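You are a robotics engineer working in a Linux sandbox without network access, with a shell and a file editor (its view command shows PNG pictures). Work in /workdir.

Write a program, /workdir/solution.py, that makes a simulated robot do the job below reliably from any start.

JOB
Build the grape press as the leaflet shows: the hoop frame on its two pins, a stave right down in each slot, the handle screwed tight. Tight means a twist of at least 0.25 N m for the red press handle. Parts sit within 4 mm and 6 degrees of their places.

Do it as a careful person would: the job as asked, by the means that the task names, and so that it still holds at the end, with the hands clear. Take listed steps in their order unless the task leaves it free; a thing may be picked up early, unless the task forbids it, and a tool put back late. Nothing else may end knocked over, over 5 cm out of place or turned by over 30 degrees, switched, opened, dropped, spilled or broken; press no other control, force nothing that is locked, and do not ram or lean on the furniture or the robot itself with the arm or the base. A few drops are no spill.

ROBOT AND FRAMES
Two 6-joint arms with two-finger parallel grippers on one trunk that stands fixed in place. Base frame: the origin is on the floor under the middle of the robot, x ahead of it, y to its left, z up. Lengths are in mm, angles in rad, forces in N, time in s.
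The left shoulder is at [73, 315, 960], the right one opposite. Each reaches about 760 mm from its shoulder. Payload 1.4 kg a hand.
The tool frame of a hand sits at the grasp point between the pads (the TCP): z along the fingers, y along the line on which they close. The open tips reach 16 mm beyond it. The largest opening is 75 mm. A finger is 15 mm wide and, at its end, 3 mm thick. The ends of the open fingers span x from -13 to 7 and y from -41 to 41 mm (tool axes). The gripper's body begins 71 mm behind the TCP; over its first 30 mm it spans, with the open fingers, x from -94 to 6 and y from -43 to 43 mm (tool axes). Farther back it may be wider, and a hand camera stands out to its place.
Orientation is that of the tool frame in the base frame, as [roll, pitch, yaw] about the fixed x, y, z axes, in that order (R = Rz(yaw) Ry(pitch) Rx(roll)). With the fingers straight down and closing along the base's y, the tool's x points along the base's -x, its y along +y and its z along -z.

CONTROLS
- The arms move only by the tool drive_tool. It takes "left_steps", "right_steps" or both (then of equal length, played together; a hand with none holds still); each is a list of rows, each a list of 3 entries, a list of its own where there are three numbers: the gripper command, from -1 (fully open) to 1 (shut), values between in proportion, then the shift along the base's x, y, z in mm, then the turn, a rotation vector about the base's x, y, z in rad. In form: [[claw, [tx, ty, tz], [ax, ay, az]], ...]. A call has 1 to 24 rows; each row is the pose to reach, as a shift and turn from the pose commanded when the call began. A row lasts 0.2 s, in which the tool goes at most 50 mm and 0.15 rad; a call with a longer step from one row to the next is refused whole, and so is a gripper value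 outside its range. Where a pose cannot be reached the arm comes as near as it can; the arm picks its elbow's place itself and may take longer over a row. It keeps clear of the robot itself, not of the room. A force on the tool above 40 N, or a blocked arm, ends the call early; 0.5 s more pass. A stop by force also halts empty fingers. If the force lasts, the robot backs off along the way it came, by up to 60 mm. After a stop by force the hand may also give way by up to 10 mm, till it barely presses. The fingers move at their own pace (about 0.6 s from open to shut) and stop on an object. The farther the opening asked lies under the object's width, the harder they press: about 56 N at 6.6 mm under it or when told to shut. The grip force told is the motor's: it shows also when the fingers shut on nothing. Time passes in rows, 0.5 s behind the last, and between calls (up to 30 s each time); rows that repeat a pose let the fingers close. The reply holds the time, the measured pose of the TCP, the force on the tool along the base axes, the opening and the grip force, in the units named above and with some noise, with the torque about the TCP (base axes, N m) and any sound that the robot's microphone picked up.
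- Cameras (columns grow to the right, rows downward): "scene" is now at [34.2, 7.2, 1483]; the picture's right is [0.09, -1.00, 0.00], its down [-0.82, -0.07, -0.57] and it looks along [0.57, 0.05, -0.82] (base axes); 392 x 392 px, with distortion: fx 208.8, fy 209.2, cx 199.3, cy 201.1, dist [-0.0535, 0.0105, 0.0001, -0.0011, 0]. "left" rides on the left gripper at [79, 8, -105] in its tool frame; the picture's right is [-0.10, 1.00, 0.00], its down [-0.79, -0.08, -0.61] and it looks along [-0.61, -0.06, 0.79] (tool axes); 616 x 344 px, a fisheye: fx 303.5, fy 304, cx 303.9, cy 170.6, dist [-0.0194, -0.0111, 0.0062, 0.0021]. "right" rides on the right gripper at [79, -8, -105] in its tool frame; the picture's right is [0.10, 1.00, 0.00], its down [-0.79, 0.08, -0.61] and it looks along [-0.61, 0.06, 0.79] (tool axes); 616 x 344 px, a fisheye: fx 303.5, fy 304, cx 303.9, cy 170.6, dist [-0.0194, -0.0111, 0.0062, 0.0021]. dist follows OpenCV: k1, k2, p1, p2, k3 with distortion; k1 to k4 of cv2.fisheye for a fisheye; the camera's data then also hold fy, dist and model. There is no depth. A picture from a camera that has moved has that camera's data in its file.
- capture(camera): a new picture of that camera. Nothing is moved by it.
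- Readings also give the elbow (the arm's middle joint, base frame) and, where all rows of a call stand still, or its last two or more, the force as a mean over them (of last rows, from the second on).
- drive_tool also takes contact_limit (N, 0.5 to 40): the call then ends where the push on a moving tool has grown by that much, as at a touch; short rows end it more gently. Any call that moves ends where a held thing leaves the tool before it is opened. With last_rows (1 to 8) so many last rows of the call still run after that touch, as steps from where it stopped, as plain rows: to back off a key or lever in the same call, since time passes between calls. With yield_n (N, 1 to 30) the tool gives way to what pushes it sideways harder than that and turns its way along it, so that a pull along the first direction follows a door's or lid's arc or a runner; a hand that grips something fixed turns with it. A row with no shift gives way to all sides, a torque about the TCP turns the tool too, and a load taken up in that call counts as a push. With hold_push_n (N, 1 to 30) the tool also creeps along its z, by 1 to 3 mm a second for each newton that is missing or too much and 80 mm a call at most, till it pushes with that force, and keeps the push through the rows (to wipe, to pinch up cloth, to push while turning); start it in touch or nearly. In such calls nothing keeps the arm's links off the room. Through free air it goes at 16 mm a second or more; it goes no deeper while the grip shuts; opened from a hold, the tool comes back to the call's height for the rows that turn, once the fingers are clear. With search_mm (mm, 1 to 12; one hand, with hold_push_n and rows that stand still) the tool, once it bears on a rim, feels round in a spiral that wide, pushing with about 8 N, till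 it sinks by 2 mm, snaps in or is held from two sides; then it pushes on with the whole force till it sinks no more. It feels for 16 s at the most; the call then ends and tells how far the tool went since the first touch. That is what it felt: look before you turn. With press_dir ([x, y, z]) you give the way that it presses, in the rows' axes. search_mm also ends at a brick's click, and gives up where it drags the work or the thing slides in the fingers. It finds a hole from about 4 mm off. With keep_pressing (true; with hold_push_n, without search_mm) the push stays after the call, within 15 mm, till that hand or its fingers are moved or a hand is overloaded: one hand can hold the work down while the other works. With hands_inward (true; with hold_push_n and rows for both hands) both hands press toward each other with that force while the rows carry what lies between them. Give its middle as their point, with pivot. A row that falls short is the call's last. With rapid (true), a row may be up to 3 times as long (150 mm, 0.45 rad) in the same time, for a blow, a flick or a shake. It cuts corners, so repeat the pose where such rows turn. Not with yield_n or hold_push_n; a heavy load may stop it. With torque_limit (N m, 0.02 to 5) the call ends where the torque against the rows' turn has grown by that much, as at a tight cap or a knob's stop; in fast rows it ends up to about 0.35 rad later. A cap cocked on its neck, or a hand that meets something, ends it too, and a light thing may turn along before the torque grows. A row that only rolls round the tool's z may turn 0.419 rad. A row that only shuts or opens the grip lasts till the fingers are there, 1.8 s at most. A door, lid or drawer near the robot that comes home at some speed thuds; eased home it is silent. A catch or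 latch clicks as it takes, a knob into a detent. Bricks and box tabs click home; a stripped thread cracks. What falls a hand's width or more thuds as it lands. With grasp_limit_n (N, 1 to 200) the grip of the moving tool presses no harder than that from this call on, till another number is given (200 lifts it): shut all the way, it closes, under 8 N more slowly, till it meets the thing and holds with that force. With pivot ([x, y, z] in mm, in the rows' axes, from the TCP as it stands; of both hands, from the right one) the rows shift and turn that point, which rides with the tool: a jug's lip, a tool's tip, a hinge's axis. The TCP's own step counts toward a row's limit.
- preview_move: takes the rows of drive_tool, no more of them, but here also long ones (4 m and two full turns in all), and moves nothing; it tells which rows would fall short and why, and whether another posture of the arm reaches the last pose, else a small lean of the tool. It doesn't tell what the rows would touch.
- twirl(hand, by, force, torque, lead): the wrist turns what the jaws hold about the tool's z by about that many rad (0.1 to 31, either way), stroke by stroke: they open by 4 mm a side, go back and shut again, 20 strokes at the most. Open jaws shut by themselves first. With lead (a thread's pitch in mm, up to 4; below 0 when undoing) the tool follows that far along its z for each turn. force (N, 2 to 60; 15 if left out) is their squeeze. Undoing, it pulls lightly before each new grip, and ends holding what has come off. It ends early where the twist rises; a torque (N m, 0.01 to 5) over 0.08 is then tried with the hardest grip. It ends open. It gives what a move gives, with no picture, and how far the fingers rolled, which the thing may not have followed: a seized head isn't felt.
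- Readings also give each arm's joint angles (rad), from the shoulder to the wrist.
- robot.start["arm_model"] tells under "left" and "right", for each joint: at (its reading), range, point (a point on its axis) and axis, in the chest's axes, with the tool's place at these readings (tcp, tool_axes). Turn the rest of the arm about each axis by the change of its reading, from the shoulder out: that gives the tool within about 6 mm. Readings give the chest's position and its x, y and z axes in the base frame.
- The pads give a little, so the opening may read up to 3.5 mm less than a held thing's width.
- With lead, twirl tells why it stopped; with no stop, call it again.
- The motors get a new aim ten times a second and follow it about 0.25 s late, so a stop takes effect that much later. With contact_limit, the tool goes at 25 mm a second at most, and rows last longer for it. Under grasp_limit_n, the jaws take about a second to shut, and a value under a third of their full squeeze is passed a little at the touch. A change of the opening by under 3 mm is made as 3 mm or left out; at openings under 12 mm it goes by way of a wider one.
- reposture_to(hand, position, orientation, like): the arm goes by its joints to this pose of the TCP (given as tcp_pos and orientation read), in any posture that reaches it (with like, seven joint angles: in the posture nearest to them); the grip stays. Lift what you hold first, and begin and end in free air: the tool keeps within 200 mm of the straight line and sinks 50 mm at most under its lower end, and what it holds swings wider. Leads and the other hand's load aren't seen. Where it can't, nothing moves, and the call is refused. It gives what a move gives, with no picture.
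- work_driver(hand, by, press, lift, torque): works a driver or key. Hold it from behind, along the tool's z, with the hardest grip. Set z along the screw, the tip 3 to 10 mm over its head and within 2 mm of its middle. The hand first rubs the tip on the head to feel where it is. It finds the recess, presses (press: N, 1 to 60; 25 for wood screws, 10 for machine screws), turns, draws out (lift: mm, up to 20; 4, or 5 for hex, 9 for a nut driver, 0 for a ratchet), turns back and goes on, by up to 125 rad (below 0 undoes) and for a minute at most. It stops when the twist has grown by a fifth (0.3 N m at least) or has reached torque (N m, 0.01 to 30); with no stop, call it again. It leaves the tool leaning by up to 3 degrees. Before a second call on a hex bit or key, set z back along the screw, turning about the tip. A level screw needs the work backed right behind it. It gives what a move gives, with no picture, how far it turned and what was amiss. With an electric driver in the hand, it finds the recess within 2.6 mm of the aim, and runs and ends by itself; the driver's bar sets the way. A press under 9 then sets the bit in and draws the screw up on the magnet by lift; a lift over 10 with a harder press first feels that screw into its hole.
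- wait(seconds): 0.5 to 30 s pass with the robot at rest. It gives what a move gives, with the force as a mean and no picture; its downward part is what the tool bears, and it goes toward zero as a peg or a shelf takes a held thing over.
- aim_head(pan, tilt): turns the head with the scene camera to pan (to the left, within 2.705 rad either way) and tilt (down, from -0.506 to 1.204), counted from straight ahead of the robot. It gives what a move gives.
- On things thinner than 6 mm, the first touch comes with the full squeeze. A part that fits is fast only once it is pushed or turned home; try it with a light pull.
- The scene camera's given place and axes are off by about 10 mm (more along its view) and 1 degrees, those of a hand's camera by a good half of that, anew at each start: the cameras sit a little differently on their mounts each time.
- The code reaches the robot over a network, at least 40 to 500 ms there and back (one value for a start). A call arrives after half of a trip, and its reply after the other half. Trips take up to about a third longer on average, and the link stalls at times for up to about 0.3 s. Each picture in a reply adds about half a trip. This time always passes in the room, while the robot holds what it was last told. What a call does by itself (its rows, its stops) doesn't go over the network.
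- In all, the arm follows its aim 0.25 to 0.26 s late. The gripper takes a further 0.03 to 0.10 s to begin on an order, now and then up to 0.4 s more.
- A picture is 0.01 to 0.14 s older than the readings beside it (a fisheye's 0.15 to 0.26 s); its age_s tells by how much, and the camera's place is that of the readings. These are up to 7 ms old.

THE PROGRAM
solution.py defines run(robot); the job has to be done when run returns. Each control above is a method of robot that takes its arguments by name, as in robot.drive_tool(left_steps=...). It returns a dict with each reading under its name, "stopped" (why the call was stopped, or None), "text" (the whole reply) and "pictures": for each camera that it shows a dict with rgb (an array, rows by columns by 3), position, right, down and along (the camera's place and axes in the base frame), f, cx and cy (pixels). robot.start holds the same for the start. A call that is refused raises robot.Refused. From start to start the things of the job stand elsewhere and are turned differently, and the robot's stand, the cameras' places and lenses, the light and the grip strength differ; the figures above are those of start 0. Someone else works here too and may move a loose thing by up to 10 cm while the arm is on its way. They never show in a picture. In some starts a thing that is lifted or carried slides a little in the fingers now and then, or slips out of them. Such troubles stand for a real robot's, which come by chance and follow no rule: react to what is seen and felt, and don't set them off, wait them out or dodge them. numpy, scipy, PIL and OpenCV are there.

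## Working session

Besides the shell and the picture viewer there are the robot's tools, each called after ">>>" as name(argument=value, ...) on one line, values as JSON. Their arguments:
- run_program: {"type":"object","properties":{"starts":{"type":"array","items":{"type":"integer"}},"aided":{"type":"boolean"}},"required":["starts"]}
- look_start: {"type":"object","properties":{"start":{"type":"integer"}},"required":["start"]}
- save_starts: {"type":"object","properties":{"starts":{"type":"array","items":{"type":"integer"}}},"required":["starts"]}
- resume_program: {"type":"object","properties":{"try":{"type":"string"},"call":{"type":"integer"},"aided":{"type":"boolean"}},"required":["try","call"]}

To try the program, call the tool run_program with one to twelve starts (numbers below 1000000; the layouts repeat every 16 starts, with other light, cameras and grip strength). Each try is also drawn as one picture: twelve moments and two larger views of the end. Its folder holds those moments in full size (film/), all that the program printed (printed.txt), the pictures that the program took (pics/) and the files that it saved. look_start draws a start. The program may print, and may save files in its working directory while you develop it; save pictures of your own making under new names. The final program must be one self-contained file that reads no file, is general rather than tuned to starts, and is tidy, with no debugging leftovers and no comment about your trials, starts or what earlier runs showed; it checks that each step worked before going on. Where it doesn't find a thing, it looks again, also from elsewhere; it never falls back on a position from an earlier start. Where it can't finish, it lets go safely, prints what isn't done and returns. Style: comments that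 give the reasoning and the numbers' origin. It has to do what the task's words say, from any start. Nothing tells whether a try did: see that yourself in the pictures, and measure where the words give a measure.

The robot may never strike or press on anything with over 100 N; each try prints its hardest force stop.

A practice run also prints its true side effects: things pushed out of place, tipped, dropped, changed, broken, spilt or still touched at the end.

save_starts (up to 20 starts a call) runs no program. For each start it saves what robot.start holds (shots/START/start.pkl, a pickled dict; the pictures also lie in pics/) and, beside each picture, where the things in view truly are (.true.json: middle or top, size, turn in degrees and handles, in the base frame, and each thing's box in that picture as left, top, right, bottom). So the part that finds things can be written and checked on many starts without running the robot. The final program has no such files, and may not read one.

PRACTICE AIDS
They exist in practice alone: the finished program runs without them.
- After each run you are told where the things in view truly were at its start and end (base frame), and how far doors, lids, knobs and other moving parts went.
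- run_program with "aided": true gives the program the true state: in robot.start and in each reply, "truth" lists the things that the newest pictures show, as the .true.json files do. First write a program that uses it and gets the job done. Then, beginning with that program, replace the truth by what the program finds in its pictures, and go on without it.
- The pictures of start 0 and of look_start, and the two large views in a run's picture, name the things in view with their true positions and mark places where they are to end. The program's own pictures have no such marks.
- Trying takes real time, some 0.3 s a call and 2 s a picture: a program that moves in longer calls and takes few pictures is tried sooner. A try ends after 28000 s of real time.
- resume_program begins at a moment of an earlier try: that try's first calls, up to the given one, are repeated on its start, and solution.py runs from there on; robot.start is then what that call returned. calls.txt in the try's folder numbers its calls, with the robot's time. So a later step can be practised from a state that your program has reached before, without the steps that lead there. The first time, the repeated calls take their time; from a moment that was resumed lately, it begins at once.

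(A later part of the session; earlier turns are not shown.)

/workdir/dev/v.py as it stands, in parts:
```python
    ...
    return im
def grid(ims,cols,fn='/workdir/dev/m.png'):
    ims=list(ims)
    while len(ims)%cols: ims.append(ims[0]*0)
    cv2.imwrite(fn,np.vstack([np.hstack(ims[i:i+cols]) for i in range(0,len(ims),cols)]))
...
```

>>> run_program(starts=[160,161,162,163,165,168,171,173,174,175,167,166])

```text
start 160: the program ran to its end; ended at 1687 s after 766 calls; force stops 0; side effects: none; picture: runs/053_start160/film.png
truly, at the start (base frame, mm): grape press base middle [635.0, 61.0, 830.0], turned -88.0 degrees; steel strainer middle [707.0, -171.0, 751.0], turned -100.0 degrees; round pressing board middle [751.0, -352.0, 755.0], turned 110.0 degrees; pressing block middle [510.0, -376.0, 749.0], turned 18.0 degrees; pressing block middle [412.0, 48.0, 749.0], turned -118.0 degrees; pressing block middle [496.0, -135.0, 749.0], turned 86.0 degrees; brass thrust collar middle [557.0, -173.0, 751.0], turned 102.0 degrees; slotted hoop frame middle [629.0, 327.0, 782.0], turned -104.0 degrees; oak stave middle [435.0, 449.0, 802.0], turned -93.0 degrees; oak stave middle [432.0, 407.0, 802.0], turned -93.0 degrees; oak stave middle [430.0, 365.0, 802.0], turned -93.0 degrees; oak stave middle [428.0, 323.0, 802.0], turned -93.0 degrees; oak stave middle [425.0, 281.0, 802.0], turned -93.0 degrees; oak stave middle [423.0, 239.0, 802.0], turned -93.0 degrees; oak stave middle [487.0, 446.0, 802.0], turned -93.0 degrees; oak stave middle [484.0, 404.0, 802.0], turned -93.0 degrees
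truly, at the end (base frame, mm): grape press base middle [488.0, 60.0, 830.0], turned -88.0 degrees; steel strainer middle [500.0, 61.0, 785.0], turned -64.0 degrees; round pressing board middle [498.0, 59.0, 811.0], turned 150.0 degrees; pressing block middle [497.0, 61.0, 853.0], turned 1.0 degrees; pressing block middle [499.0, 61.0, 871.0], turned -91.0 degrees; pressing block middle [498.0, 60.0, 835.0], turned 92.0 degrees; brass thrust collar middle [499.0, 60.0, 891.0], turned 124.0 degrees; slotted hoop frame middle [499.0, 60.0, 816.0], turned -88.0 degrees; oak stave middle [502.0, -8.0, 832.0], turned -178.0 degrees; oak stave middle [559.0, 29.0, 832.0], turned -118.0 degrees; oak stave middle [557.0, 96.0, 832.0], turned -58.0 degrees; oak stave middle [497.0, 128.0, 832.0], turned -178.0 degrees; oak stave middle [440.0, 93.0, 832.0], turned -118.0 degrees; oak stave middle [442.0, 24.0, 832.0], turned -58.0 degrees; oak stave middle [535.0, 3.0, 832.0], turned -148.0 degrees; oak stave middle [567.0, 63.0, 832.0], turned -88.0 degrees
block 1: stopped in row 5 (right hand): the held thing left the tool; the commanded pose is now the measured one
frame: stopped in row 7 (left hand): the held thing left the tool; the commanded pose is now the measured one
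The press is built.

start 161: the program ran to its end; ended at 1704 s after 897 calls; force stops 0; side effects: none; picture: runs/053_start161/film.png
truly, at the start (base frame, mm): grape press base middle [658.0, 88.0, 830.0], turned -86.0 degrees; steel strainer middle [754.0, -110.0, 751.0], turned -83.0 degrees; round pressing board middle [732.0, -276.0, 755.0], turned -52.0 degrees; pressing block middle [621.0, -101.0, 749.0], turned -72.0 degrees; pressing block middle [521.0, -101.0, 749.0], turned -100.0 degrees; pressing block middle [456.0, -93.0, 749.0], turned 81.0 degrees; brass thrust collar middle [569.0, -322.0, 751.0], turned -170.0 degrees; slotted hoop frame middle [694.0, 389.0, 782.0], turned -69.0 degrees; oak stave middle [468.0, 490.0, 802.0], turned -86.0 degrees; oak stave middle [471.0, 448.0, 802.0], turned -86.0 degrees; oak stave middle [474.0, 406.0, 802.0], turned -86.0 degrees; oak stave middle [477.0, 364.0, 802.0], turned -86.0 degrees; oak stave middle [480.0, 322.0, 802.0], turned -86.0 degrees; oak stave middle [483.0, 280.0, 802.0], turned -86.0 degrees; oak stave middle [519.0, 493.0, 802.0], turned -86.0 degrees; oak stave middle [523.0, 452.0, 802.0], turned -86.0 degrees
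truly, at the end (base frame, mm): grape press base middle [538.0, 123.0, 830.0], turned -83.0 degrees; round pressing board middle [548.0, 125.0, 811.0], turned 5.0 degrees; pressing block middle [550.0, 126.0, 871.0], turned 99.0 degrees; pressing block middle [550.0, 125.0, 835.0], turned 97.0 degrees; pressing block middle [550.0, 124.0, 853.0], turned -175.0 degrees; brass thrust collar middle [549.0, 125.0, 891.0], turned -124.0 degrees; slotted hoop frame middle [549.0, 125.0, 816.0], turned -83.0 degrees; oak stave middle [557.0, 57.0, 832.0], turned -172.0 degrees; oak stave middle [612.0, 98.0, 832.0], turned -113.0 degrees; oak stave middle [603.0, 165.0, 832.0], turned -53.0 degrees; oak stave middle [576.0, 187.0, 832.0], turned 157.0 degrees; oak stave middle [486.0, 151.0, 832.0], turned -113.0 degrees; oak stave middle [495.0, 84.0, 832.0], turned -53.0 degrees; oak stave middle [590.0, 71.0, 832.0], turned -143.0 degrees; oak stave middle [617.0, 133.0, 832.0], turned -83.0 degrees; oak stave middle [541.0, 192.0, 832.0], turned -173.0 degrees
The press is built.

start 162: the program ran to its end; ended at 1402 s after 679 calls; force stops 0; side effects: none; picture: runs/053_start162/film.png
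truly, at the start (base frame, mm): grape press base middle [494.0, 52.0, 830.0], turned -96.0 degrees; steel strainer middle [563.0, -190.0, 751.0], turned -117.0 degrees; round pressing board middle [544.0, -385.0, 755.0], turned 178.0 degrees; pressing block middle [306.0, 70.0, 749.0], turned -83.0 degrees; pressing block middle [443.0, -150.0, 749.0], turned -101.0 degrees; pressing block middle [308.0, -155.0, 749.0], turned -89.0 degrees; brass thrust collar middle [406.0, -384.0, 751.0], turned -57.0 degrees; slotted hoop frame middle [544.0, 310.0, 782.0], turned -98.0 degrees; oak stave middle [340.0, 461.0, 802.0], turned -92.0 degrees; oak stave middle [338.0, 419.0, 802.0], turned -92.0 degrees; oak stave middle [337.0, 377.0, 802.0], turned -92.0 degrees; oak stave middle [335.0, 335.0, 802.0], turned -92.0 degrees; oak stave middle [334.0, 293.0, 802.0], turned -92.0 degrees; oak stave middle [332.0, 251.0, 802.0], turned -92.0 degrees; oak stave middle [392.0, 459.0, 802.0], turned -92.0 degrees; oak stave middle [390.0, 417.0, 802.0], turned -92.0 degrees
truly, at the end (base frame, mm): grape press base middle [419.0, 41.0, 830.0], turned -94.0 degrees; steel strainer middle [428.0, 40.0, 785.0], turned -95.0 degrees; round pressing board middle [428.0, 40.0, 811.0], turned -121.0 degrees; pressing block middle [431.0, 41.0, 871.0], turned -95.0 degrees; pressing block middle [430.0, 41.0, 835.0], turned -96.0 degrees; pressing block middle [429.0, 41.0, 853.0], turned -4.0 degrees; brass thrust collar middle [431.0, 40.0, 891.0], turned -3.0 degrees; slotted hoop frame middle [429.0, 41.0, 816.0], turned -94.0 degrees; oak stave middle [424.0, -27.0, 832.0], turned 176.0 degrees; oak stave middle [485.0, 3.0, 832.0], turned -124.0 degrees; oak stave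 middle [490.0, 71.0, 832.0], turned 116.0 degrees; oak stave middle [435.0, 109.0, 832.0], turned 176.0 degrees; oak stave middle [373.0, 79.0, 832.0], turned -124.0 degrees; oak stave middle [368.0, 11.0, 832.0], turned -65.0 degrees; oak stave middle [459.0, -20.0, 832.0], turned -154.0 degrees; oak stave middle [497.0, 36.0, 832.0], turned -94.0 degrees
frame: the fingers missed the frame
The press is built.

start 163: the program ran to its end; ended at 1450 s after 750 calls; force stops 0; side effects: none; picture: runs/053_start163/film.png
truly, at the start (base frame, mm): grape press base middle [573.0, 50.0, 830.0], turned -92.0 degrees; steel strainer middle [632.0, -168.0, 751.0], turned -90.0 degrees; round pressing board middle [674.0, -317.0, 755.0], turned -89.0 degrees; pressing block middle [736.0, -188.0, 749.0], turned -96.0 degrees; pressing block middle [544.0, -409.0, 749.0], turned -111.0 degrees; pressing block middle [455.0, -247.0, 749.0], turned -3.0 degrees; brass thrust collar middle [522.0, -111.0, 751.0], turned -147.0 degrees; slotted hoop frame middle [664.0, 348.0, 782.0], turned -75.0 degrees; oak stave middle [413.0, 473.0, 802.0], turned -85.0 degrees; oak stave middle [417.0, 431.0, 802.0], turned -85.0 degrees; oak stave middle [420.0, 390.0, 802.0], turned -85.0 degrees; oak stave middle [424.0, 348.0, 802.0], turned -85.0 degrees; oak stave middle [427.0, 306.0, 802.0], turned -85.0 degrees; oak stave middle [431.0, 264.0, 802.0], turned -85.0 degrees; oak stave middle [465.0, 478.0, 802.0], turned -85.0 degrees; oak stave middle [469.0, 436.0, 802.0], turned -85.0 degrees
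truly, at the end (base frame, mm): grape press base middle [494.0, 40.0, 830.0], turned -87.0 degrees; round pressing board middle [504.0, 41.0, 811.0], turned -53.0 degrees; pressing block middle [505.0, 41.0, 871.0], turned -86.0 degrees; pressing block middle [504.0, 41.0, 853.0], turned -177.0 degrees; pressing block middle [503.0, 42.0, 835.0], turned 93.0 degrees; brass thrust collar middle [504.0, 42.0, 891.0], turned -139.0 degrees; slotted hoop frame middle [504.0, 41.0, 816.0], turned -87.0 degrees; oak stave middle [508.0, -27.0, 832.0], turned -177.0 degrees; oak stave middle [564.0, 10.0, 832.0], turned -117.0 degrees; oak stave middle [561.0, 78.0, 832.0], turned 123.0 degrees; oak stave middle [501.0, 109.0, 832.0], turned -177.0 degrees; oak stave middle [444.0, 72.0, 832.0], turned -117.0 degrees; oak stave middle [447.0, 4.0, 832.0], turned -58.0 degrees; oak stave middle [541.0, -16.0, 832.0], turned -146.0 degrees; oak stave middle [572.0, 45.0, 832.0], turned -88.0 degrees; oak stave middle [535.0, 101.0, 832.0], turned 152.0 degrees
base: the base is not to be seen where it should be
The press is built.

start 165: the program ran to its end; ended at 1503 s after 727 calls; force stops 0; side effects: none; picture: runs/053_start165/film.png
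truly, at the start (base frame, mm): grape press base middle [570.0, 1.0, 830.0], turned -180.0 degrees; steel strainer middle [619.0, -247.0, 751.0], turned 168.0 degrees; round pressing board middle [706.0, -440.0, 755.0], turned 52.0 degrees; pressing block middle [517.0, -194.0, 749.0], turned -92.0 degrees; pressing block middle [452.0, -208.0, 749.0], turned -85.0 degrees; pressing block middle [367.0, -199.0, 749.0], turned -76.0 degrees; brass thrust collar middle [408.0, -81.0, 751.0], turned 113.0 degrees; slotted hoop frame middle [604.0, 275.0, 782.0], turned -79.0 degrees; oak stave middle [417.0, 380.0, 802.0], turned -91.0 degrees; oak stave middle [417.0, 338.0, 802.0], turned -91.0 degrees; oak stave middle [417.0, 296.0, 802.0], turned -91.0 degrees; oak stave middle [416.0, 254.0, 802.0], turned -91.0 degrees; oak stave middle [416.0, 212.0, 802.0], turned -91.0 degrees; oak stave middle [415.0, 170.0, 802.0], turned -91.0 degrees; oak stave middle [469.0, 380.0, 802.0], turned -91.0 degrees; oak stave middle [469.0, 338.0, 802.0], turned -91.0 degrees
truly, at the end (base frame, mm): grape press base middle [448.0, -28.0, 830.0], turned 180.0 degrees; steel strainer middle [447.0, -40.0, 785.0], turned -155.0 degrees; round pressing board middle [447.0, -38.0, 811.0], turned 106.0 degrees; pressing block middle [449.0, -38.0, 871.0], turned -179.0 degrees; pressing block middle [448.0, -38.0, 835.0], turned -180.0 degrees; pressing block middle [449.0, -39.0, 853.0], turned -91.0 degrees; brass thrust collar middle [447.0, -38.0, 891.0], turned 112.0 degrees; slotted hoop frame middle [448.0, -38.0, 816.0], turned -1.0 degrees; oak stave middle [380.0, -38.0, 832.0], turned -91.0 degrees; oak stave middle [413.0, -97.0, 832.0], turned 150.0 degrees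; oak stave middle [481.0, -97.0, 832.0], turned -150.0 degrees; oak stave middle [516.0, -39.0, 832.0], turned -91.0 degrees; oak stave middle [483.0, 20.0, 832.0], turned -30.0 degrees; oak stave middle [415.0, 21.0, 832.0], turned -151.0 degrees; oak stave middle [388.0, -72.0, 832.0], turned 119.0 degrees; oak stave middle [447.0, -106.0, 832.0], turned 179.0 degrees
The press is built.

start 168: the program ran to its end; ended at 1417 s after 717 calls; force stops 0; side effects: none; picture: runs/053_start168/film.png
truly, at the start (base frame, mm): grape press base middle [584.0, 41.0, 830.0], turned -92.0 degrees; steel strainer middle [594.0, -207.0, 751.0], turned -77.0 degrees; round pressing board middle [620.0, -389.0, 755.0], turned -74.0 degrees; pressing block middle [441.0, -275.0, 749.0], turned -46.0 degrees; pressing block middle [453.0, -162.0, 749.0], turned -115.0 degrees; pressing block middle [384.0, -103.0, 749.0], turned -92.0 degrees; brass thrust collar middle [489.0, -405.0, 751.0], turned 98.0 degrees; slotted hoop frame middle [588.0, 312.0, 782.0], turned -87.0 degrees; oak stave middle [371.0, 436.0, 802.0], turned -86.0 degrees; oak stave middle [374.0, 394.0, 802.0], turned -86.0 degrees; oak stave middle [377.0, 352.0, 802.0], turned -86.0 degrees; oak stave middle [380.0, 310.0, 802.0], turned -86.0 degrees; oak stave middle [384.0, 268.0, 802.0], turned -86.0 degrees; oak stave middle [387.0, 226.0, 802.0], turned -86.0 degrees; oak stave middle [423.0, 440.0, 802.0], turned -86.0 degrees; oak stave middle [426.0, 398.0, 802.0], turned -86.0 degrees
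truly, at the end (base frame, mm): grape press base middle [437.0, 19.0, 830.0], turned -89.0 degrees; steel strainer middle [447.0, 19.0, 785.0], turned -46.0 degrees; round pressing board middle [449.0, 20.0, 811.0], turned -20.0 degrees; pressing block middle [449.0, 19.0, 853.0], turned 2.0 degrees; pressing block middle [449.0, 19.0, 835.0], turned -88.0 degrees; pressing block middle [448.0, 18.0, 871.0], turned -90.0 degrees; brass thrust collar middle [449.0, 18.0, 891.0], turned 150.0 degrees; slotted hoop frame middle [448.0, 20.0, 816.0], turned -89.0 degrees; oak stave middle [450.0, -48.0, 832.0], turned -179.0 degrees; oak stave middle [508.0, -13.0, 832.0], turned -119.0 degrees; oak stave middle [507.0, 55.0, 832.0], turned 121.0 degrees; oak stave middle [447.0, 88.0, 832.0], turned -179.0 degrees; oak stave middle [389.0, 52.0, 832.0], turned -119.0 degrees; oak stave middle [390.0, -15.0, 832.0], turned -59.0 degrees; oak stave middle [484.0, -38.0, 832.0], turned -149.0 degrees; oak stave middle [516.0, 22.0, 832.0], turned -89.0 degrees
stave 2: stopped in row 5 (left hand): the held thing left the tool; the commanded pose is now the measured one
stave 5: stopped in row 5 (left hand): the held thing left the tool; the commanded pose is now the measured one
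The press is built.

start 171: the program ran to its end; ended at 1608 s after 762 calls; force stops 0; side effects: none; picture: runs/053_start171/film.png
truly, at the start (base frame, mm): grape press base middle [586.0, -104.0, 830.0], turned -98.0 degrees; steel strainer middle [670.0, -305.0, 751.0], turned -90.0 degrees; round pressing board middle [757.0, -455.0, 755.0], turned 54.0 degrees; pressing block middle [554.0, -309.0, 749.0], turned -83.0 degrees; pressing block middle [498.0, -295.0, 749.0], turned -90.0 degrees; pressing block middle [420.0, -299.0, 749.0], turned 100.0 degrees; brass thrust collar middle [622.0, -464.0, 751.0], turned -73.0 degrees; slotted hoop frame middle [655.0, 157.0, 782.0], turned -95.0 degrees; oak stave middle [461.0, 312.0, 802.0], turned -93.0 degrees; oak stave middle [458.0, 270.0, 802.0], turned -93.0 degrees; oak stave middle [456.0, 228.0, 802.0], turned -93.0 degrees; oak stave middle [454.0, 186.0, 802.0], turned -93.0 degrees; oak stave middle [452.0, 144.0, 802.0], turned -93.0 degrees; oak stave middle [450.0, 102.0, 802.0], turned -93.0 degrees; oak stave middle [512.0, 309.0, 802.0], turned -93.0 degrees; oak stave middle [510.0, 267.0, 802.0], turned -93.0 degrees
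truly, at the end (base frame, mm): grape press base middle [481.0, -58.0, 830.0], turned -103.0 degrees; steel strainer middle [490.0, -61.0, 785.0], turned -58.0 degrees; round pressing board middle [491.0, -61.0, 811.0], turned 73.0 degrees; pressing block middle [493.0, -62.0, 871.0], turned 77.0 degrees; pressing block middle [493.0, -61.0, 835.0], turned -104.0 degrees; pressing block middle [491.0, -61.0, 853.0], turned 166.0 degrees; brass thrust collar middle [491.0, -61.0, 891.0], turned -24.0 degrees; slotted hoop frame middle [492.0, -60.0, 816.0], turned -103.0 degrees; oak stave middle [511.0, -126.0, 832.0], turned -163.0 degrees; oak stave middle [558.0, -76.0, 832.0], turned -103.0 degrees; oak stave middle [476.0, -127.0, 832.0], turned -13.0 degrees; oak stave middle [538.0, -10.0, 832.0], turned -43.0 degrees; oak stave middle [442.0, -13.0, 832.0], turned -133.0 degrees; oak stave middle [426.0, -79.0, 832.0], turned -73.0 degrees; oak stave middle [541.0, -107.0, 832.0], turned -133.0 degrees; oak stave middle [557.0, -40.0, 832.0], turned -73.0 degrees
The press is built.

start 173: the program ran to its end; ended at 1409 s after 715 calls; force stops 0; side effects: none; picture: runs/053_start173/film.png
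truly, at the start (base frame, mm): grape press base middle [530.0, 59.0, 830.0], turned -93.0 degrees; steel strainer middle [606.0, -188.0, 751.0], turned 96.0 degrees; round pressing board middle [595.0, -357.0, 755.0], turned -180.0 degrees; pressing block middle [483.0, -143.0, 749.0], turned -92.0 degrees; pressing block middle [396.0, -157.0, 749.0], turned -73.0 degrees; pressing block middle [313.0, -83.0, 749.0], turned -95.0 degrees; brass thrust collar middle [355.0, -254.0, 751.0], turned 13.0 degrees; slotted hoop frame middle [565.0, 329.0, 782.0], turned -91.0 degrees; oak stave middle [321.0, 440.0, 802.0], turned -87.0 degrees; oak stave middle [324.0, 398.0, 802.0], turned -87.0 degrees; oak stave middle [326.0, 356.0, 802.0], turned -87.0 degrees; oak stave middle [328.0, 314.0, 802.0], turned -87.0 degrees; oak stave middle [331.0, 272.0, 802.0], turned -87.0 degrees; oak stave middle [333.0, 230.0, 802.0], turned -87.0 degrees; oak stave middle [373.0, 443.0, 802.0], turned -87.0 degrees; oak stave middle [375.0, 401.0, 802.0], turned -87.0 degrees
truly, at the end (base frame, mm): grape press base middle [445.0, 48.0, 830.0], turned -89.0 degrees; round pressing board middle [455.0, 48.0, 811.0], turned -133.0 degrees; pressing block middle [455.0, 48.0, 835.0], turned -88.0 degrees; pressing block middle [458.0, 48.0, 871.0], turned -91.0 degrees; pressing block middle [457.0, 48.0, 853.0], turned 1.0 degrees; brass thrust collar middle [455.0, 48.0, 891.0], turned 50.0 degrees; slotted hoop frame middle [456.0, 49.0, 816.0], turned 91.0 degrees; oak stave middle [458.0, -20.0, 832.0], turned -178.0 degrees; oak stave middle [516.0, 17.0, 832.0], turned -118.0 degrees; oak stave middle [514.0, 84.0, 832.0], turned 122.0 degrees; oak stave middle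 [455.0, 117.0, 832.0], turned -179.0 degrees; oak stave middle [397.0, 81.0, 832.0], turned -119.0 degrees; oak stave middle [398.0, 13.0, 832.0], turned -58.0 degrees; oak stave middle [491.0, -9.0, 832.0], turned -148.0 degrees; oak stave middle [524.0, 50.0, 832.0], turned -88.0 degrees; oak stave middle [489.0, 109.0, 832.0], turned 152.0 degrees
frame: the fingers missed the frame
The press is built.

start 174: the program ran to its end; ended at 1491 s after 689 calls; force stops 0; side effects: none; picture: runs/053_start174/film.png
truly, at the start (base frame, mm): grape press base middle [432.0, 37.0, 830.0], turned -93.0 degrees; steel strainer middle [542.0, -160.0, 751.0], turned -82.0 degrees; round pressing board middle [545.0, -349.0, 755.0], turned -174.0 degrees; pressing block middle [409.0, -160.0, 749.0], turned -84.0 degrees; pressing block middle [321.0, -154.0, 749.0], turned -82.0 degrees; pressing block middle [402.0, -280.0, 749.0], turned -168.0 degrees; brass thrust collar middle [361.0, -407.0, 751.0], turned -58.0 degrees; slotted hoop frame middle [501.0, 317.0, 782.0], turned -92.0 degrees; oak stave middle [263.0, 455.0, 802.0], turned -77.0 degrees; oak stave middle [272.0, 414.0, 802.0], turned -77.0 degrees; oak stave middle [281.0, 374.0, 802.0], turned -77.0 degrees; oak stave middle [291.0, 333.0, 802.0], turned -77.0 degrees; oak stave middle [300.0, 292.0, 802.0], turned -77.0 degrees; oak stave middle [309.0, 251.0, 802.0], turned -77.0 degrees; oak stave middle [314.0, 467.0, 802.0], turned -77.0 degrees; oak stave middle [323.0, 426.0, 802.0], turned -77.0 degrees
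truly, at the end (base frame, mm): grape press base middle [432.0, 37.0, 830.0], turned -94.0 degrees; steel strainer middle [441.0, 36.0, 785.0], turned -58.0 degrees; round pressing board middle [443.0, 36.0, 811.0], turned -119.0 degrees; pressing block middle [444.0, 36.0, 835.0], turned -90.0 degrees; pressing block middle [443.0, 36.0, 853.0], turned -2.0 degrees; pressing block middle [443.0, 36.0, 871.0], turned -94.0 degrees; brass thrust collar middle [443.0, 37.0, 891.0], turned 11.0 degrees; slotted hoop frame middle [443.0, 36.0, 816.0], turned -93.0 degrees; oak stave middle [439.0, -31.0, 832.0], turned 177.0 degrees; oak stave middle [500.0, -1.0, 832.0], turned -123.0 degrees; oak stave middle [503.0, 67.0, 832.0], turned -63.0 degrees; oak stave middle [446.0, 104.0, 832.0], turned -3.0 degrees; oak stave middle [386.0, 73.0, 832.0], turned -124.0 degrees; oak stave middle [382.0, 6.0, 832.0], turned -63.0 degrees; oak stave middle [473.0, -24.0, 832.0], turned -153.0 degrees; oak stave middle [510.0, 33.0, 832.0], turned -93.0 degrees
The press is built.

start 175: the program ran to its end; ended at 1420 s after 711 calls; force stops 0; side effects: none; picture: runs/053_start175/film.png
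truly, at the start (base frame, mm): grape press base middle [520.0, 97.0, 830.0], turned -96.0 degrees; steel strainer middle [633.0, -109.0, 751.0], turned -96.0 degrees; round pressing board middle [665.0, -349.0, 755.0], turned 72.0 degrees; pressing block middle [552.0, -234.0, 749.0], turned -172.0 degrees; pressing block middle [496.0, -93.0, 749.0], turned -127.0 degrees; pressing block middle [389.0, -116.0, 749.0], turned -73.0 degrees; brass thrust collar middle [386.0, -243.0, 751.0], turned 110.0 degrees; slotted hoop frame middle [605.0, 374.0, 782.0], turned -96.0 degrees; oak stave middle [385.0, 529.0, 802.0], turned -88.0 degrees; oak stave middle [387.0, 487.0, 802.0], turned -88.0 degrees; oak stave middle [388.0, 445.0, 802.0], turned -88.0 degrees; oak stave middle [389.0, 403.0, 802.0], turned -88.0 degrees; oak stave middle [390.0, 361.0, 802.0], turned -88.0 degrees; oak stave middle [391.0, 319.0, 802.0], turned -88.0 degrees; oak stave middle [437.0, 530.0, 802.0], turned -88.0 degrees; oak stave middle [439.0, 488.0, 802.0], turned -88.0 degrees
truly, at the end (base frame, mm): grape press base middle [447.0, 83.0, 830.0], turned -97.0 degrees; round pressing board middle [457.0, 82.0, 811.0], turned 128.0 degrees; pressing block middle [459.0, 81.0, 871.0], turned -98.0 degrees; pressing block middle [457.0, 82.0, 835.0], turned -97.0 degrees; pressing block middle [458.0, 80.0, 853.0], turned -6.0 degrees; brass thrust collar middle [458.0, 80.0, 891.0], turned 133.0 degrees; slotted hoop frame middle [458.0, 82.0, 816.0], turned -97.0 degrees; oak stave middle [450.0, 15.0, 832.0], turned 173.0 degrees; oak stave middle [512.0, 41.0, 832.0], turned -127.0 degrees; oak stave middle [521.0, 108.0, 832.0], turned -67.0 degrees; oak stave middle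 [467.0, 149.0, 832.0], turned 173.0 degrees; oak stave middle [404.0, 123.0, 832.0], turned -128.0 degrees; oak stave middle [396.0, 56.0, 832.0], turned -67.0 degrees; oak stave middle [485.0, 19.0, 832.0], turned -157.0 degrees; oak stave middle [525.0, 73.0, 832.0], turned -97.0 degrees; oak stave middle [499.0, 136.0, 832.0], turned 143.0 degrees
The press is built.

start 167: the program ran to its end; ended at 1265 s after 635 calls; force stops 0; side effects: none; picture: runs/053_start167/film.png
truly, at the start (base frame, mm): grape press base middle [408.0, 57.0, 830.0], turned -88.0 degrees; steel strainer middle [536.0, -158.0, 751.0], turned 174.0 degrees; round pressing board middle [484.0, -389.0, 755.0], turned 129.0 degrees; pressing block middle [418.0, -136.0, 749.0], turned -83.0 degrees; pressing block middle [342.0, -186.0, 749.0], turned -107.0 degrees; pressing block middle [258.0, -170.0, 749.0], turned 64.0 degrees; brass thrust collar middle [456.0, -264.0, 751.0], turned -69.0 degrees; slotted hoop frame middle [490.0, 339.0, 782.0], turned -97.0 degrees; oak stave middle [263.0, 443.0, 802.0], turned -81.0 degrees; oak stave middle [269.0, 402.0, 802.0], turned -81.0 degrees; oak stave middle [276.0, 360.0, 802.0], turned -81.0 degrees; oak stave middle [282.0, 319.0, 802.0], turned -81.0 degrees; oak stave middle [288.0, 277.0, 802.0], turned -81.0 degrees; oak stave middle [295.0, 236.0, 802.0], turned -81.0 degrees; oak stave middle [315.0, 451.0, 802.0], turned -81.0 degrees; oak stave middle [321.0, 410.0, 802.0], turned -81.0 degrees
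truly, at the end (base frame, mm): grape press base middle [408.0, 57.0, 830.0], turned -89.0 degrees; steel strainer middle [419.0, 56.0, 785.0], turned -159.0 degrees; round pressing board middle [420.0, 57.0, 811.0], turned -176.0 degrees; pressing block middle [419.0, 58.0, 835.0], turned -89.0 degrees; pressing block middle [418.0, 59.0, 853.0], turned -178.0 degrees; pressing block middle [420.0, 58.0, 871.0], turned 92.0 degrees; brass thrust collar middle [418.0, 58.0, 891.0], turned -32.0 degrees; slotted hoop frame middle [419.0, 58.0, 816.0], turned -89.0 degrees; oak stave middle [420.0, -10.0, 832.0], turned -179.0 degrees; oak stave middle [478.0, 26.0, 832.0], turned -119.0 degrees; oak stave middle [477.0, 93.0, 832.0], turned -58.0 degrees; oak stave middle [417.0, 126.0, 832.0], turned -179.0 degrees; oak stave middle [359.0, 91.0, 832.0], turned -119.0 degrees; oak stave middle [361.0, 23.0, 832.0], turned -58.0 degrees; oak stave middle [454.0, 0.0, 832.0], turned -149.0 degrees; oak stave middle [486.0, 60.0, 832.0], turned -89.0 degrees
The press is built.

start 166: the program ran to its end; ended at 1598 s after 673 calls; force stops 0; side effects: none; picture: runs/053_start166/film.png
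truly, at the start (base frame, mm): grape press base middle [479.0, 3.0, 830.0], turned -87.0 degrees; steel strainer middle [622.0, -216.0, 751.0], turned -93.0 degrees; round pressing board middle [600.0, -350.0, 755.0], turned -90.0 degrees; pressing block middle [745.0, -374.0, 749.0], turned 125.0 degrees; pressing block middle [382.0, -182.0, 749.0], turned -94.0 degrees; pressing block middle [448.0, -310.0, 749.0], turned -82.0 degrees; brass thrust collar middle [515.0, -209.0, 751.0], turned 67.0 degrees; slotted hoop frame middle [566.0, 287.0, 782.0], turned -96.0 degrees; oak stave middle [371.0, 402.0, 802.0], turned -90.0 degrees; oak stave middle [371.0, 360.0, 802.0], turned -90.0 degrees; oak stave middle [371.0, 318.0, 802.0], turned -90.0 degrees; oak stave middle [371.0, 276.0, 802.0], turned -90.0 degrees; oak stave middle [371.0, 234.0, 802.0], turned -90.0 degrees; oak stave middle [371.0, 192.0, 802.0], turned -90.0 degrees; oak stave middle [423.0, 402.0, 802.0], turned -90.0 degrees; oak stave middle [423.0, 360.0, 802.0], turned -90.0 degrees
truly, at the end (base frame, mm): grape press base middle [438.0, 10.0, 830.0], turned -91.0 degrees; steel strainer middle [448.0, 10.0, 785.0], turned -69.0 degrees; round pressing board middle [448.0, 10.0, 811.0], turned -35.0 degrees; pressing block middle [450.0, 11.0, 871.0], turned -92.0 degrees; pressing block middle [448.0, 10.0, 835.0], turned -91.0 degrees; pressing block middle [451.0, 11.0, 853.0], turned -3.0 degrees; brass thrust collar middle [450.0, 11.0, 891.0], turned 104.0 degrees; slotted hoop frame middle [449.0, 11.0, 816.0], turned -91.0 degrees; oak stave middle [448.0, -57.0, 832.0], turned 179.0 degrees; oak stave middle [507.0, -24.0, 832.0], turned -121.0 degrees; oak stave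 middle [508.0, 44.0, 832.0], turned -61.0 degrees; oak stave middle [450.0, 79.0, 832.0], turned 179.0 degrees; oak stave middle [391.0, 46.0, 832.0], turned -121.0 degrees; oak stave middle [389.0, -22.0, 832.0], turned -61.0 degrees; oak stave middle [481.0, -48.0, 832.0], turned -151.0 degrees; oak stave middle [517.0, 10.0, 832.0], turned -91.0 degrees
The press is built.
```

View /workdir/runs/053_start160/film.png

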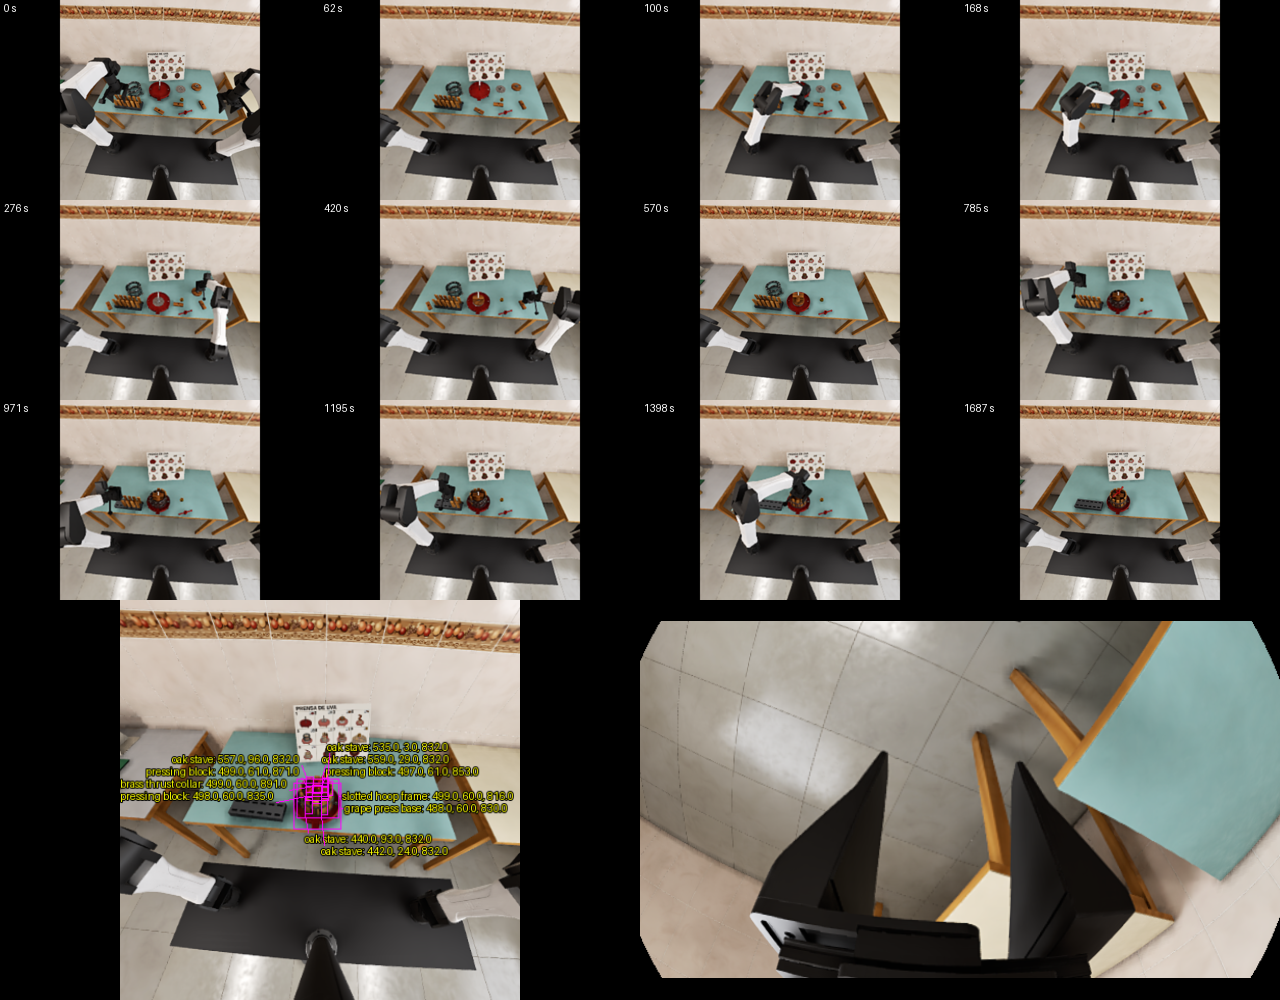

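```bash
cd /workdir; ls runs/053_start160 runs/053_start160/film; cat runs/053_start160/printed.txt
```

```text
runs/053_start160:
calls.txt
ck00.pkl
ck01.pkl
ck02.pkl
ck03.pkl
ck04.pkl
ck05.pkl
ck06.pkl
ck07.pkl
ck08.pkl
ck09.pkl
ck10.pkl
ck11.pkl
ck12.pkl
ck13.pkl
ck14.pkl
ck15.pkl
ck16.pkl
ck17.pkl
ck18.pkl
ck19.pkl
ck20.pkl
ck21.pkl
ck22.pkl
ck23.pkl
ck24.pkl
ck25.pkl
film
film.png
log.txt
ov
pics
printed.txt
solution.py

runs/053_start160/film:
00_0s.png
01_62s.png
02_100s.png
03_168s.png
04_276s.png
05_420s.png
06_570s.png
07_785s.png
08_971s.png
09_1195s.png
10_1398s.png
11_1687s.png
block 1: stopped in row 5 (right hand): the held thing left the tool; the commanded pose is now the measured one
frame: stopped in row 7 (left hand): the held thing left the tool; the commanded pose is now the measured one
The press is built.
```

```bash
cd /workdir && cat > dev/end.py <<'E'
# python dev/end.py 053 : last hand picture of each try of a run -> dev/m.png
import sys,glob,cv2,numpy as np
ims=[]
for r in sorted(glob.glob(f'/workdir/runs/{sys.argv[1]}_*')):
    fs=sorted([f for f in glob.glob(r+'/pics/*.png') if 'scene' not in f],key=lambda f:int(f.split('/')[-1].split('_')[0]))
    im=cv2.imread(fs[-1])[::-1,::-1]; im=(255*(im/255.)**.7).astype(np.uint8)
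    im=cv2.resize(im[60:344,160:460],None,fx=1.4,fy=1.4,interpolation=cv2.INTER_CUBIC)
    cv2.putText(im,r.split('start')[-1],(5,20),0,.7,(0,255,255),2); ims.append(im)
while len(ims)%4: ims.append(ims[0]*0)
cv2.imwrite('/workdir/dev/m.png',np.vstack([np.hstack(ims[i:i+4]) for i in range(0,len(ims),4)]))
E
python dev/end.py 053
```

```text
(no output)
```

View /workdir/dev/m.png

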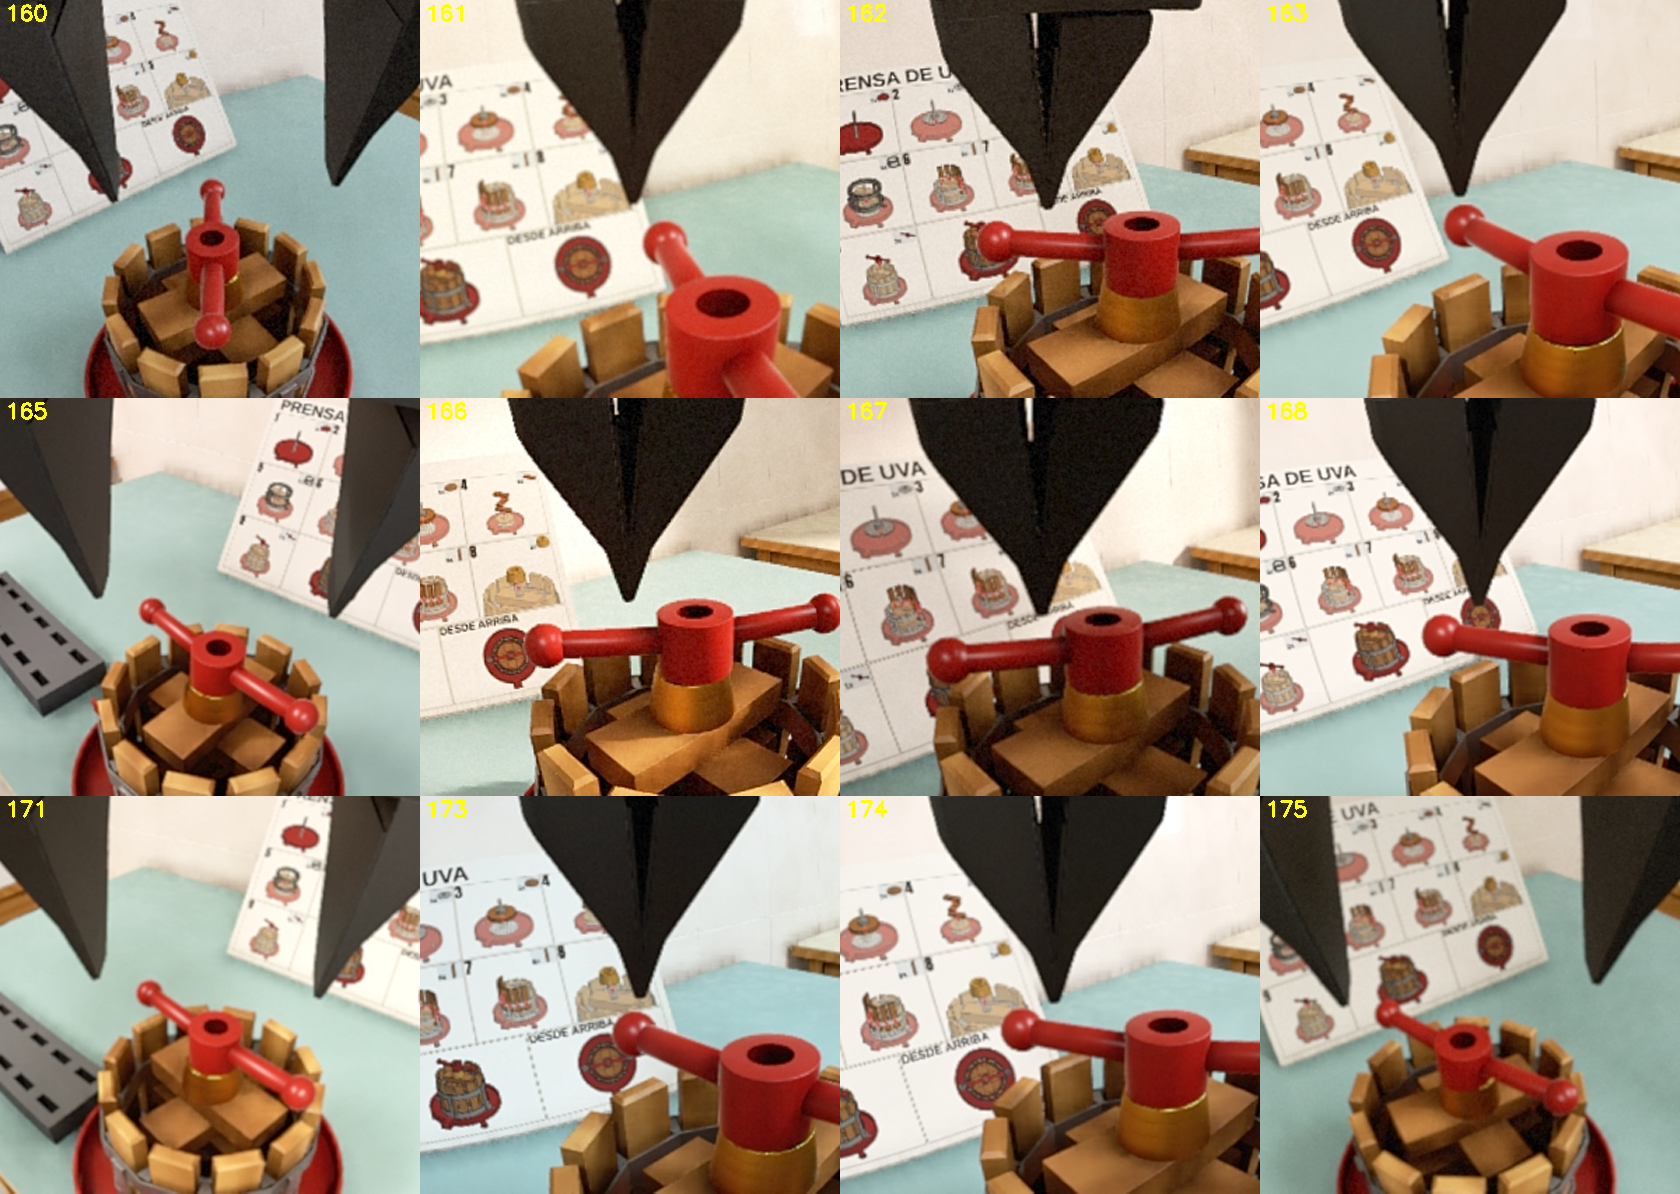

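```bash
cd /workdir && for s in 162 173; do echo == $s; grep -B12 -A1 'fingers missed' runs/053_start$s/log.txt | cut -c1-210; grep 'grip frame' runs/053_start$s/log.txt | cut -c1-150; done; echo; grep -B12 'base is not' runs/053_start163/log.txt | cut -c1-230
```

```text
== 162
 397.8 c180   orient frame True 1 -> 82 0.61 vs 0.06 0.8s
 397.8 c180 look 42 left hand:0.89/96(0.0,0.0) fram:0.56/951(0.6,0.1) base:0.89/316(0.6,0.1) fram:0.78/979(0.5,0.1)
 397.8 c180 grip frame left hold [-0.5 34.  58.9 63.  16.  28.   0. ] tilt 10 turns 0 180 0.4s
 404.1 c181   settle left 1 at [504.  356.4 872.4] miss [-1.3  0.3 -0.1] [-2.5  1.3 -1.1] lag [ 1.9 -3.4  9.  -2.7 -1.9 -3. ]
 404.1 c182 look 43 left rack:0.82/843(2.6,0.3) fram:0.88/807(1.1,0.2)
 407.2 c183   settle left 1 at [501.4 356.1 844.5] miss [ 1.4 -0.   2.8] [ 6.  -8.1  3. ] lag [-1.6 -7.4 -0.  -1.9  3.4  5.2]
 407.2 c184 look 44 left rack:0.81/707(0.3,0.1) fram:0.87/778(0.4,0.1)
 409.8 c185   settle left 1 at [503.2 356.6 846.3] miss [-0.1 -0.4  0.9] [ 3.  -2.9 -2.4] lag [-1.7 -5.8  6.2 -3.6  2.3 -0.3]
 413.3 c188   slide [ -0.  -0. -30.] short [-2.3 -0.2 -2.6] F [-1.6, -1.6, 2.3] lag [-1.8  4.8  2.6  2.9  5.6 -4.5]
 414.6 c189   grip 0.0 -> 19.9 at [505.8 354.3 820.9]
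 416.0 c190   grip 28.0 -> 27.9 at [504.7 355.2 817.4]
 417.5 c191   slide [ 0.  0. 30.] short [-0.8  0.7  0.1] F [-0.8, 0.0, -0.7] lag [-1.7 -7.2 11.  -6.9  8.7 -5.1]
 417.5 c191 PRINT frame: the fingers missed the frame
 423.9 c194 look 45 scene rack:0.68/1839(0.5,0.0) base:0.77/1005(0.4,0.1) fram:0.39>>0.57/1075(7.3,0.6) handl:0.84/151(0.1,0.0) coll:0.89/91(0.1,0.0)
 397.8 c180 grip frame left hold [-0.5 34.  58.9 63.  16.  28.   0. ] tilt 10 turns 0 180 0.4s
 438.3 c200 grip frame left hold [  4.2 -58.9  34.   63.   16.   28.    0. ] tilt 10 turns 0 0 0.0s
 438.3 c200 grip frame left hold [  4.2 -58.9  34.   63.   16.   28.    0. ] tilt 10 turns 0 180 0.1s
 479.2 c221 grip frame left hold [  4.2 -58.9  34.   63.   16.   28.    0. ] tilt 42 turns 0 180 0.4s
== 173
 389.3 c193   grip 28.0 -> 27.6 at [440.2 514.4 819.4]
 390.9 c195 look 44 left fram:0.87/759(0.6,0.1)
 390.9 c195 grip frame left hold [-0.5 34.  58.9 63.  16.  28.   0. ] tilt 10 turns 0 180 0.4s
 398.2 c197   settle left 2 at [346.2 524.2 872.7] miss [ 1.8  2.  -0.2] [ 5.1 -3.7 -2.4] lag [-0.3  5.1 -7.4 -3.6 -0.4 -2.1]
 398.2 c198 look 45 left rack:0.75>>0.88/178(3.5,0.3) fram:0.86/810(0.4,0.3)
 401.0 c199   settle left 1 at [348.5 526.8 848.2] miss [-0.2 -0.9 -0.7] [2.8 6.7 2.2] lag [-3.  -2.5  4.8 -1.5  6.1  5.5]
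 401.0 c200 look 46 left rack:0.90/165(0.3,0.1) fram:0.81/790(0.1,0.0)
 405.2 c202   settle left 2 at [346.  523.1 845.2] miss [1.9 2.9 2.3] [ 9.6 -4.4  4. ] lag [ 0.5 -3.  -7.4 -0.7  1.7  3.6]
 407.7 c204   slide [ -0.  -0. -30.] short [-1.4 -1.5 -1.1] F [0.1, -0.2, 0.8] lag [-0.3  1.5  2.7  3.2  1.7 -1.2]
 408.9 c205   grip 0.0 -> 20.0 at [351.7 527.5 820.4]
 410.6 c206   grip 28.0 -> 28.1 at [349.7 527.5 819.1]
 412.1 c207   slide [ 0.  0. 30.] short [-2.2 -1.8 -0.2] F [1.2, 1.3, -0.9] lag [  0.3  -5.    7.9   1.    2.6 -10.3]
 412.1 c207 PRINT frame: the fingers missed the frame
 418.3 c210 look 47 scene rack:0.72/1831(1.5,0.1) base:0.74/1005(0.0,0.0) fram:0.45>>0.67/1060(8.9,0.2) handl:0.85/150(0.3,0.0) coll:0.82/92(1.1,0.0)
 354.2 c173 grip frame left hold [-1.  58.9 34.  63.  16.  28.   0. ] tilt 10 turns 0 0 0.0s
 354.2 c173 grip frame left hold [  4.2 -58.9  34.   63.   16.   28.    0. ] tilt 10 turns 0 0 0.1s
 390.9 c195 grip frame left hold [-0.5 34.  58.9 63.  16.  28.   0. ] tilt 10 turns 0 180 0.4s
 431.7 c216 grip frame left hold [  4.2 -58.9  34.   63.   16.   28.    0. ] tilt 10 turns 0 0 0.1s
 431.7 c216 grip frame left hold [  0.5 -34.   58.9  63.   16.   28.    0. ] tilt 10 turns 180 0 0.1s
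 472.4 c239 grip frame left hold [-1.  58.9 34.  63.  16.  28.   0. ] tilt 42 turns 0 180 0.4s

  95.3 c35   orient base False -87 -> -87 0.16 vs 0.05 0.7s
  95.3 c35 look 7 left base:0.89/332(5.3,4.6) rack:0.50>>0.86/482(18.3,0.5) fram:0.61/760(3.1,0.5) handl:0.82/78(5.9,0.3) bloc:0.97/163(3.1,0.2) stra:0.89/187(1.1,0.2) boar:0.94/267(0.2,0.1) bloc:0.94/163(0.5,0.0) bloc:0.96/114(0.
 101.2 c36   settle left 1 at [422.1  77.5 956. ] miss [ 3.4  7.  -0.9] [ 3.2  2.7 -2.1] lag [-0.1  1.9  2.7 -3.8 -2.5 -1.2]
 101.2 c37   locate frame True [664.3 367.5] -> [662.2 365. ] yaw 6
 101.2 c37   orient base False -87 -> -87 0.06 vs 0.00 0.4s
 101.2 c37 look 8 left hand:0.96/100(0.3,0.3) base:0.87/354(6.2,0.2) !fram:0.29/440(0.0,0.0) handl:0.69>>0.84/140(9.6,0.3) stra:0.94/175(7.7,0.1) bloc:0.96/163(2.5,0.2) bloc:0.93/163(0.3,0.0) coll:0.98/50(0.3,0.1) fram:0.62/496(1.
 105.8 c38   settle left 1 at [445.9  98.5 955.3] miss [-0.2  8.5 -0.2] [ 7.4 -0.5 -0. ] lag [-0.8 -5.1 10.8 -3.8  2.8 -1.1]
 105.8 c39   orient base False -87 -> -87 0.11 vs 0.00 0.4s
 105.8 c39 look 9 left hand:0.95/100(0.1,0.1) base:0.95/310(2.2,0.2) stra:0.39>>0.87/172(11.2,0.3) bloc:0.95/126(3.9,0.2) bloc:0.89/150(2.8,0.1) coll:1.00/32(0.4,0.1)
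 110.9 c40   settle left 1 at [413.4  45.4 954.1] miss [ 2.2 10.5  1. ] [ 6.9 -9.4  2.2] lag [-3.1 -7.  10.2 -8.4  5.9  1.9]
 110.9 c41   orient base False -86 -> -86 0.02 vs 0.00 0.4s
 110.9 c41 look 10 left hand:0.95/100(0.1,0.1) base:0.91/374(2.4,0.2) rack:0.57>>0.89/310(10.9,0.3) fram:0.56/922(4.4,0.8) handl:0.91/141(1.5,0.2) stra:0.97/183(0.9,0.0) bloc:0.95/163(0.8,0.1) boar:0.95/281(0.2,0.1) bloc:0.85/73(0
 110.9 c41 PRINT base: the base is not to be seen where it should be
```

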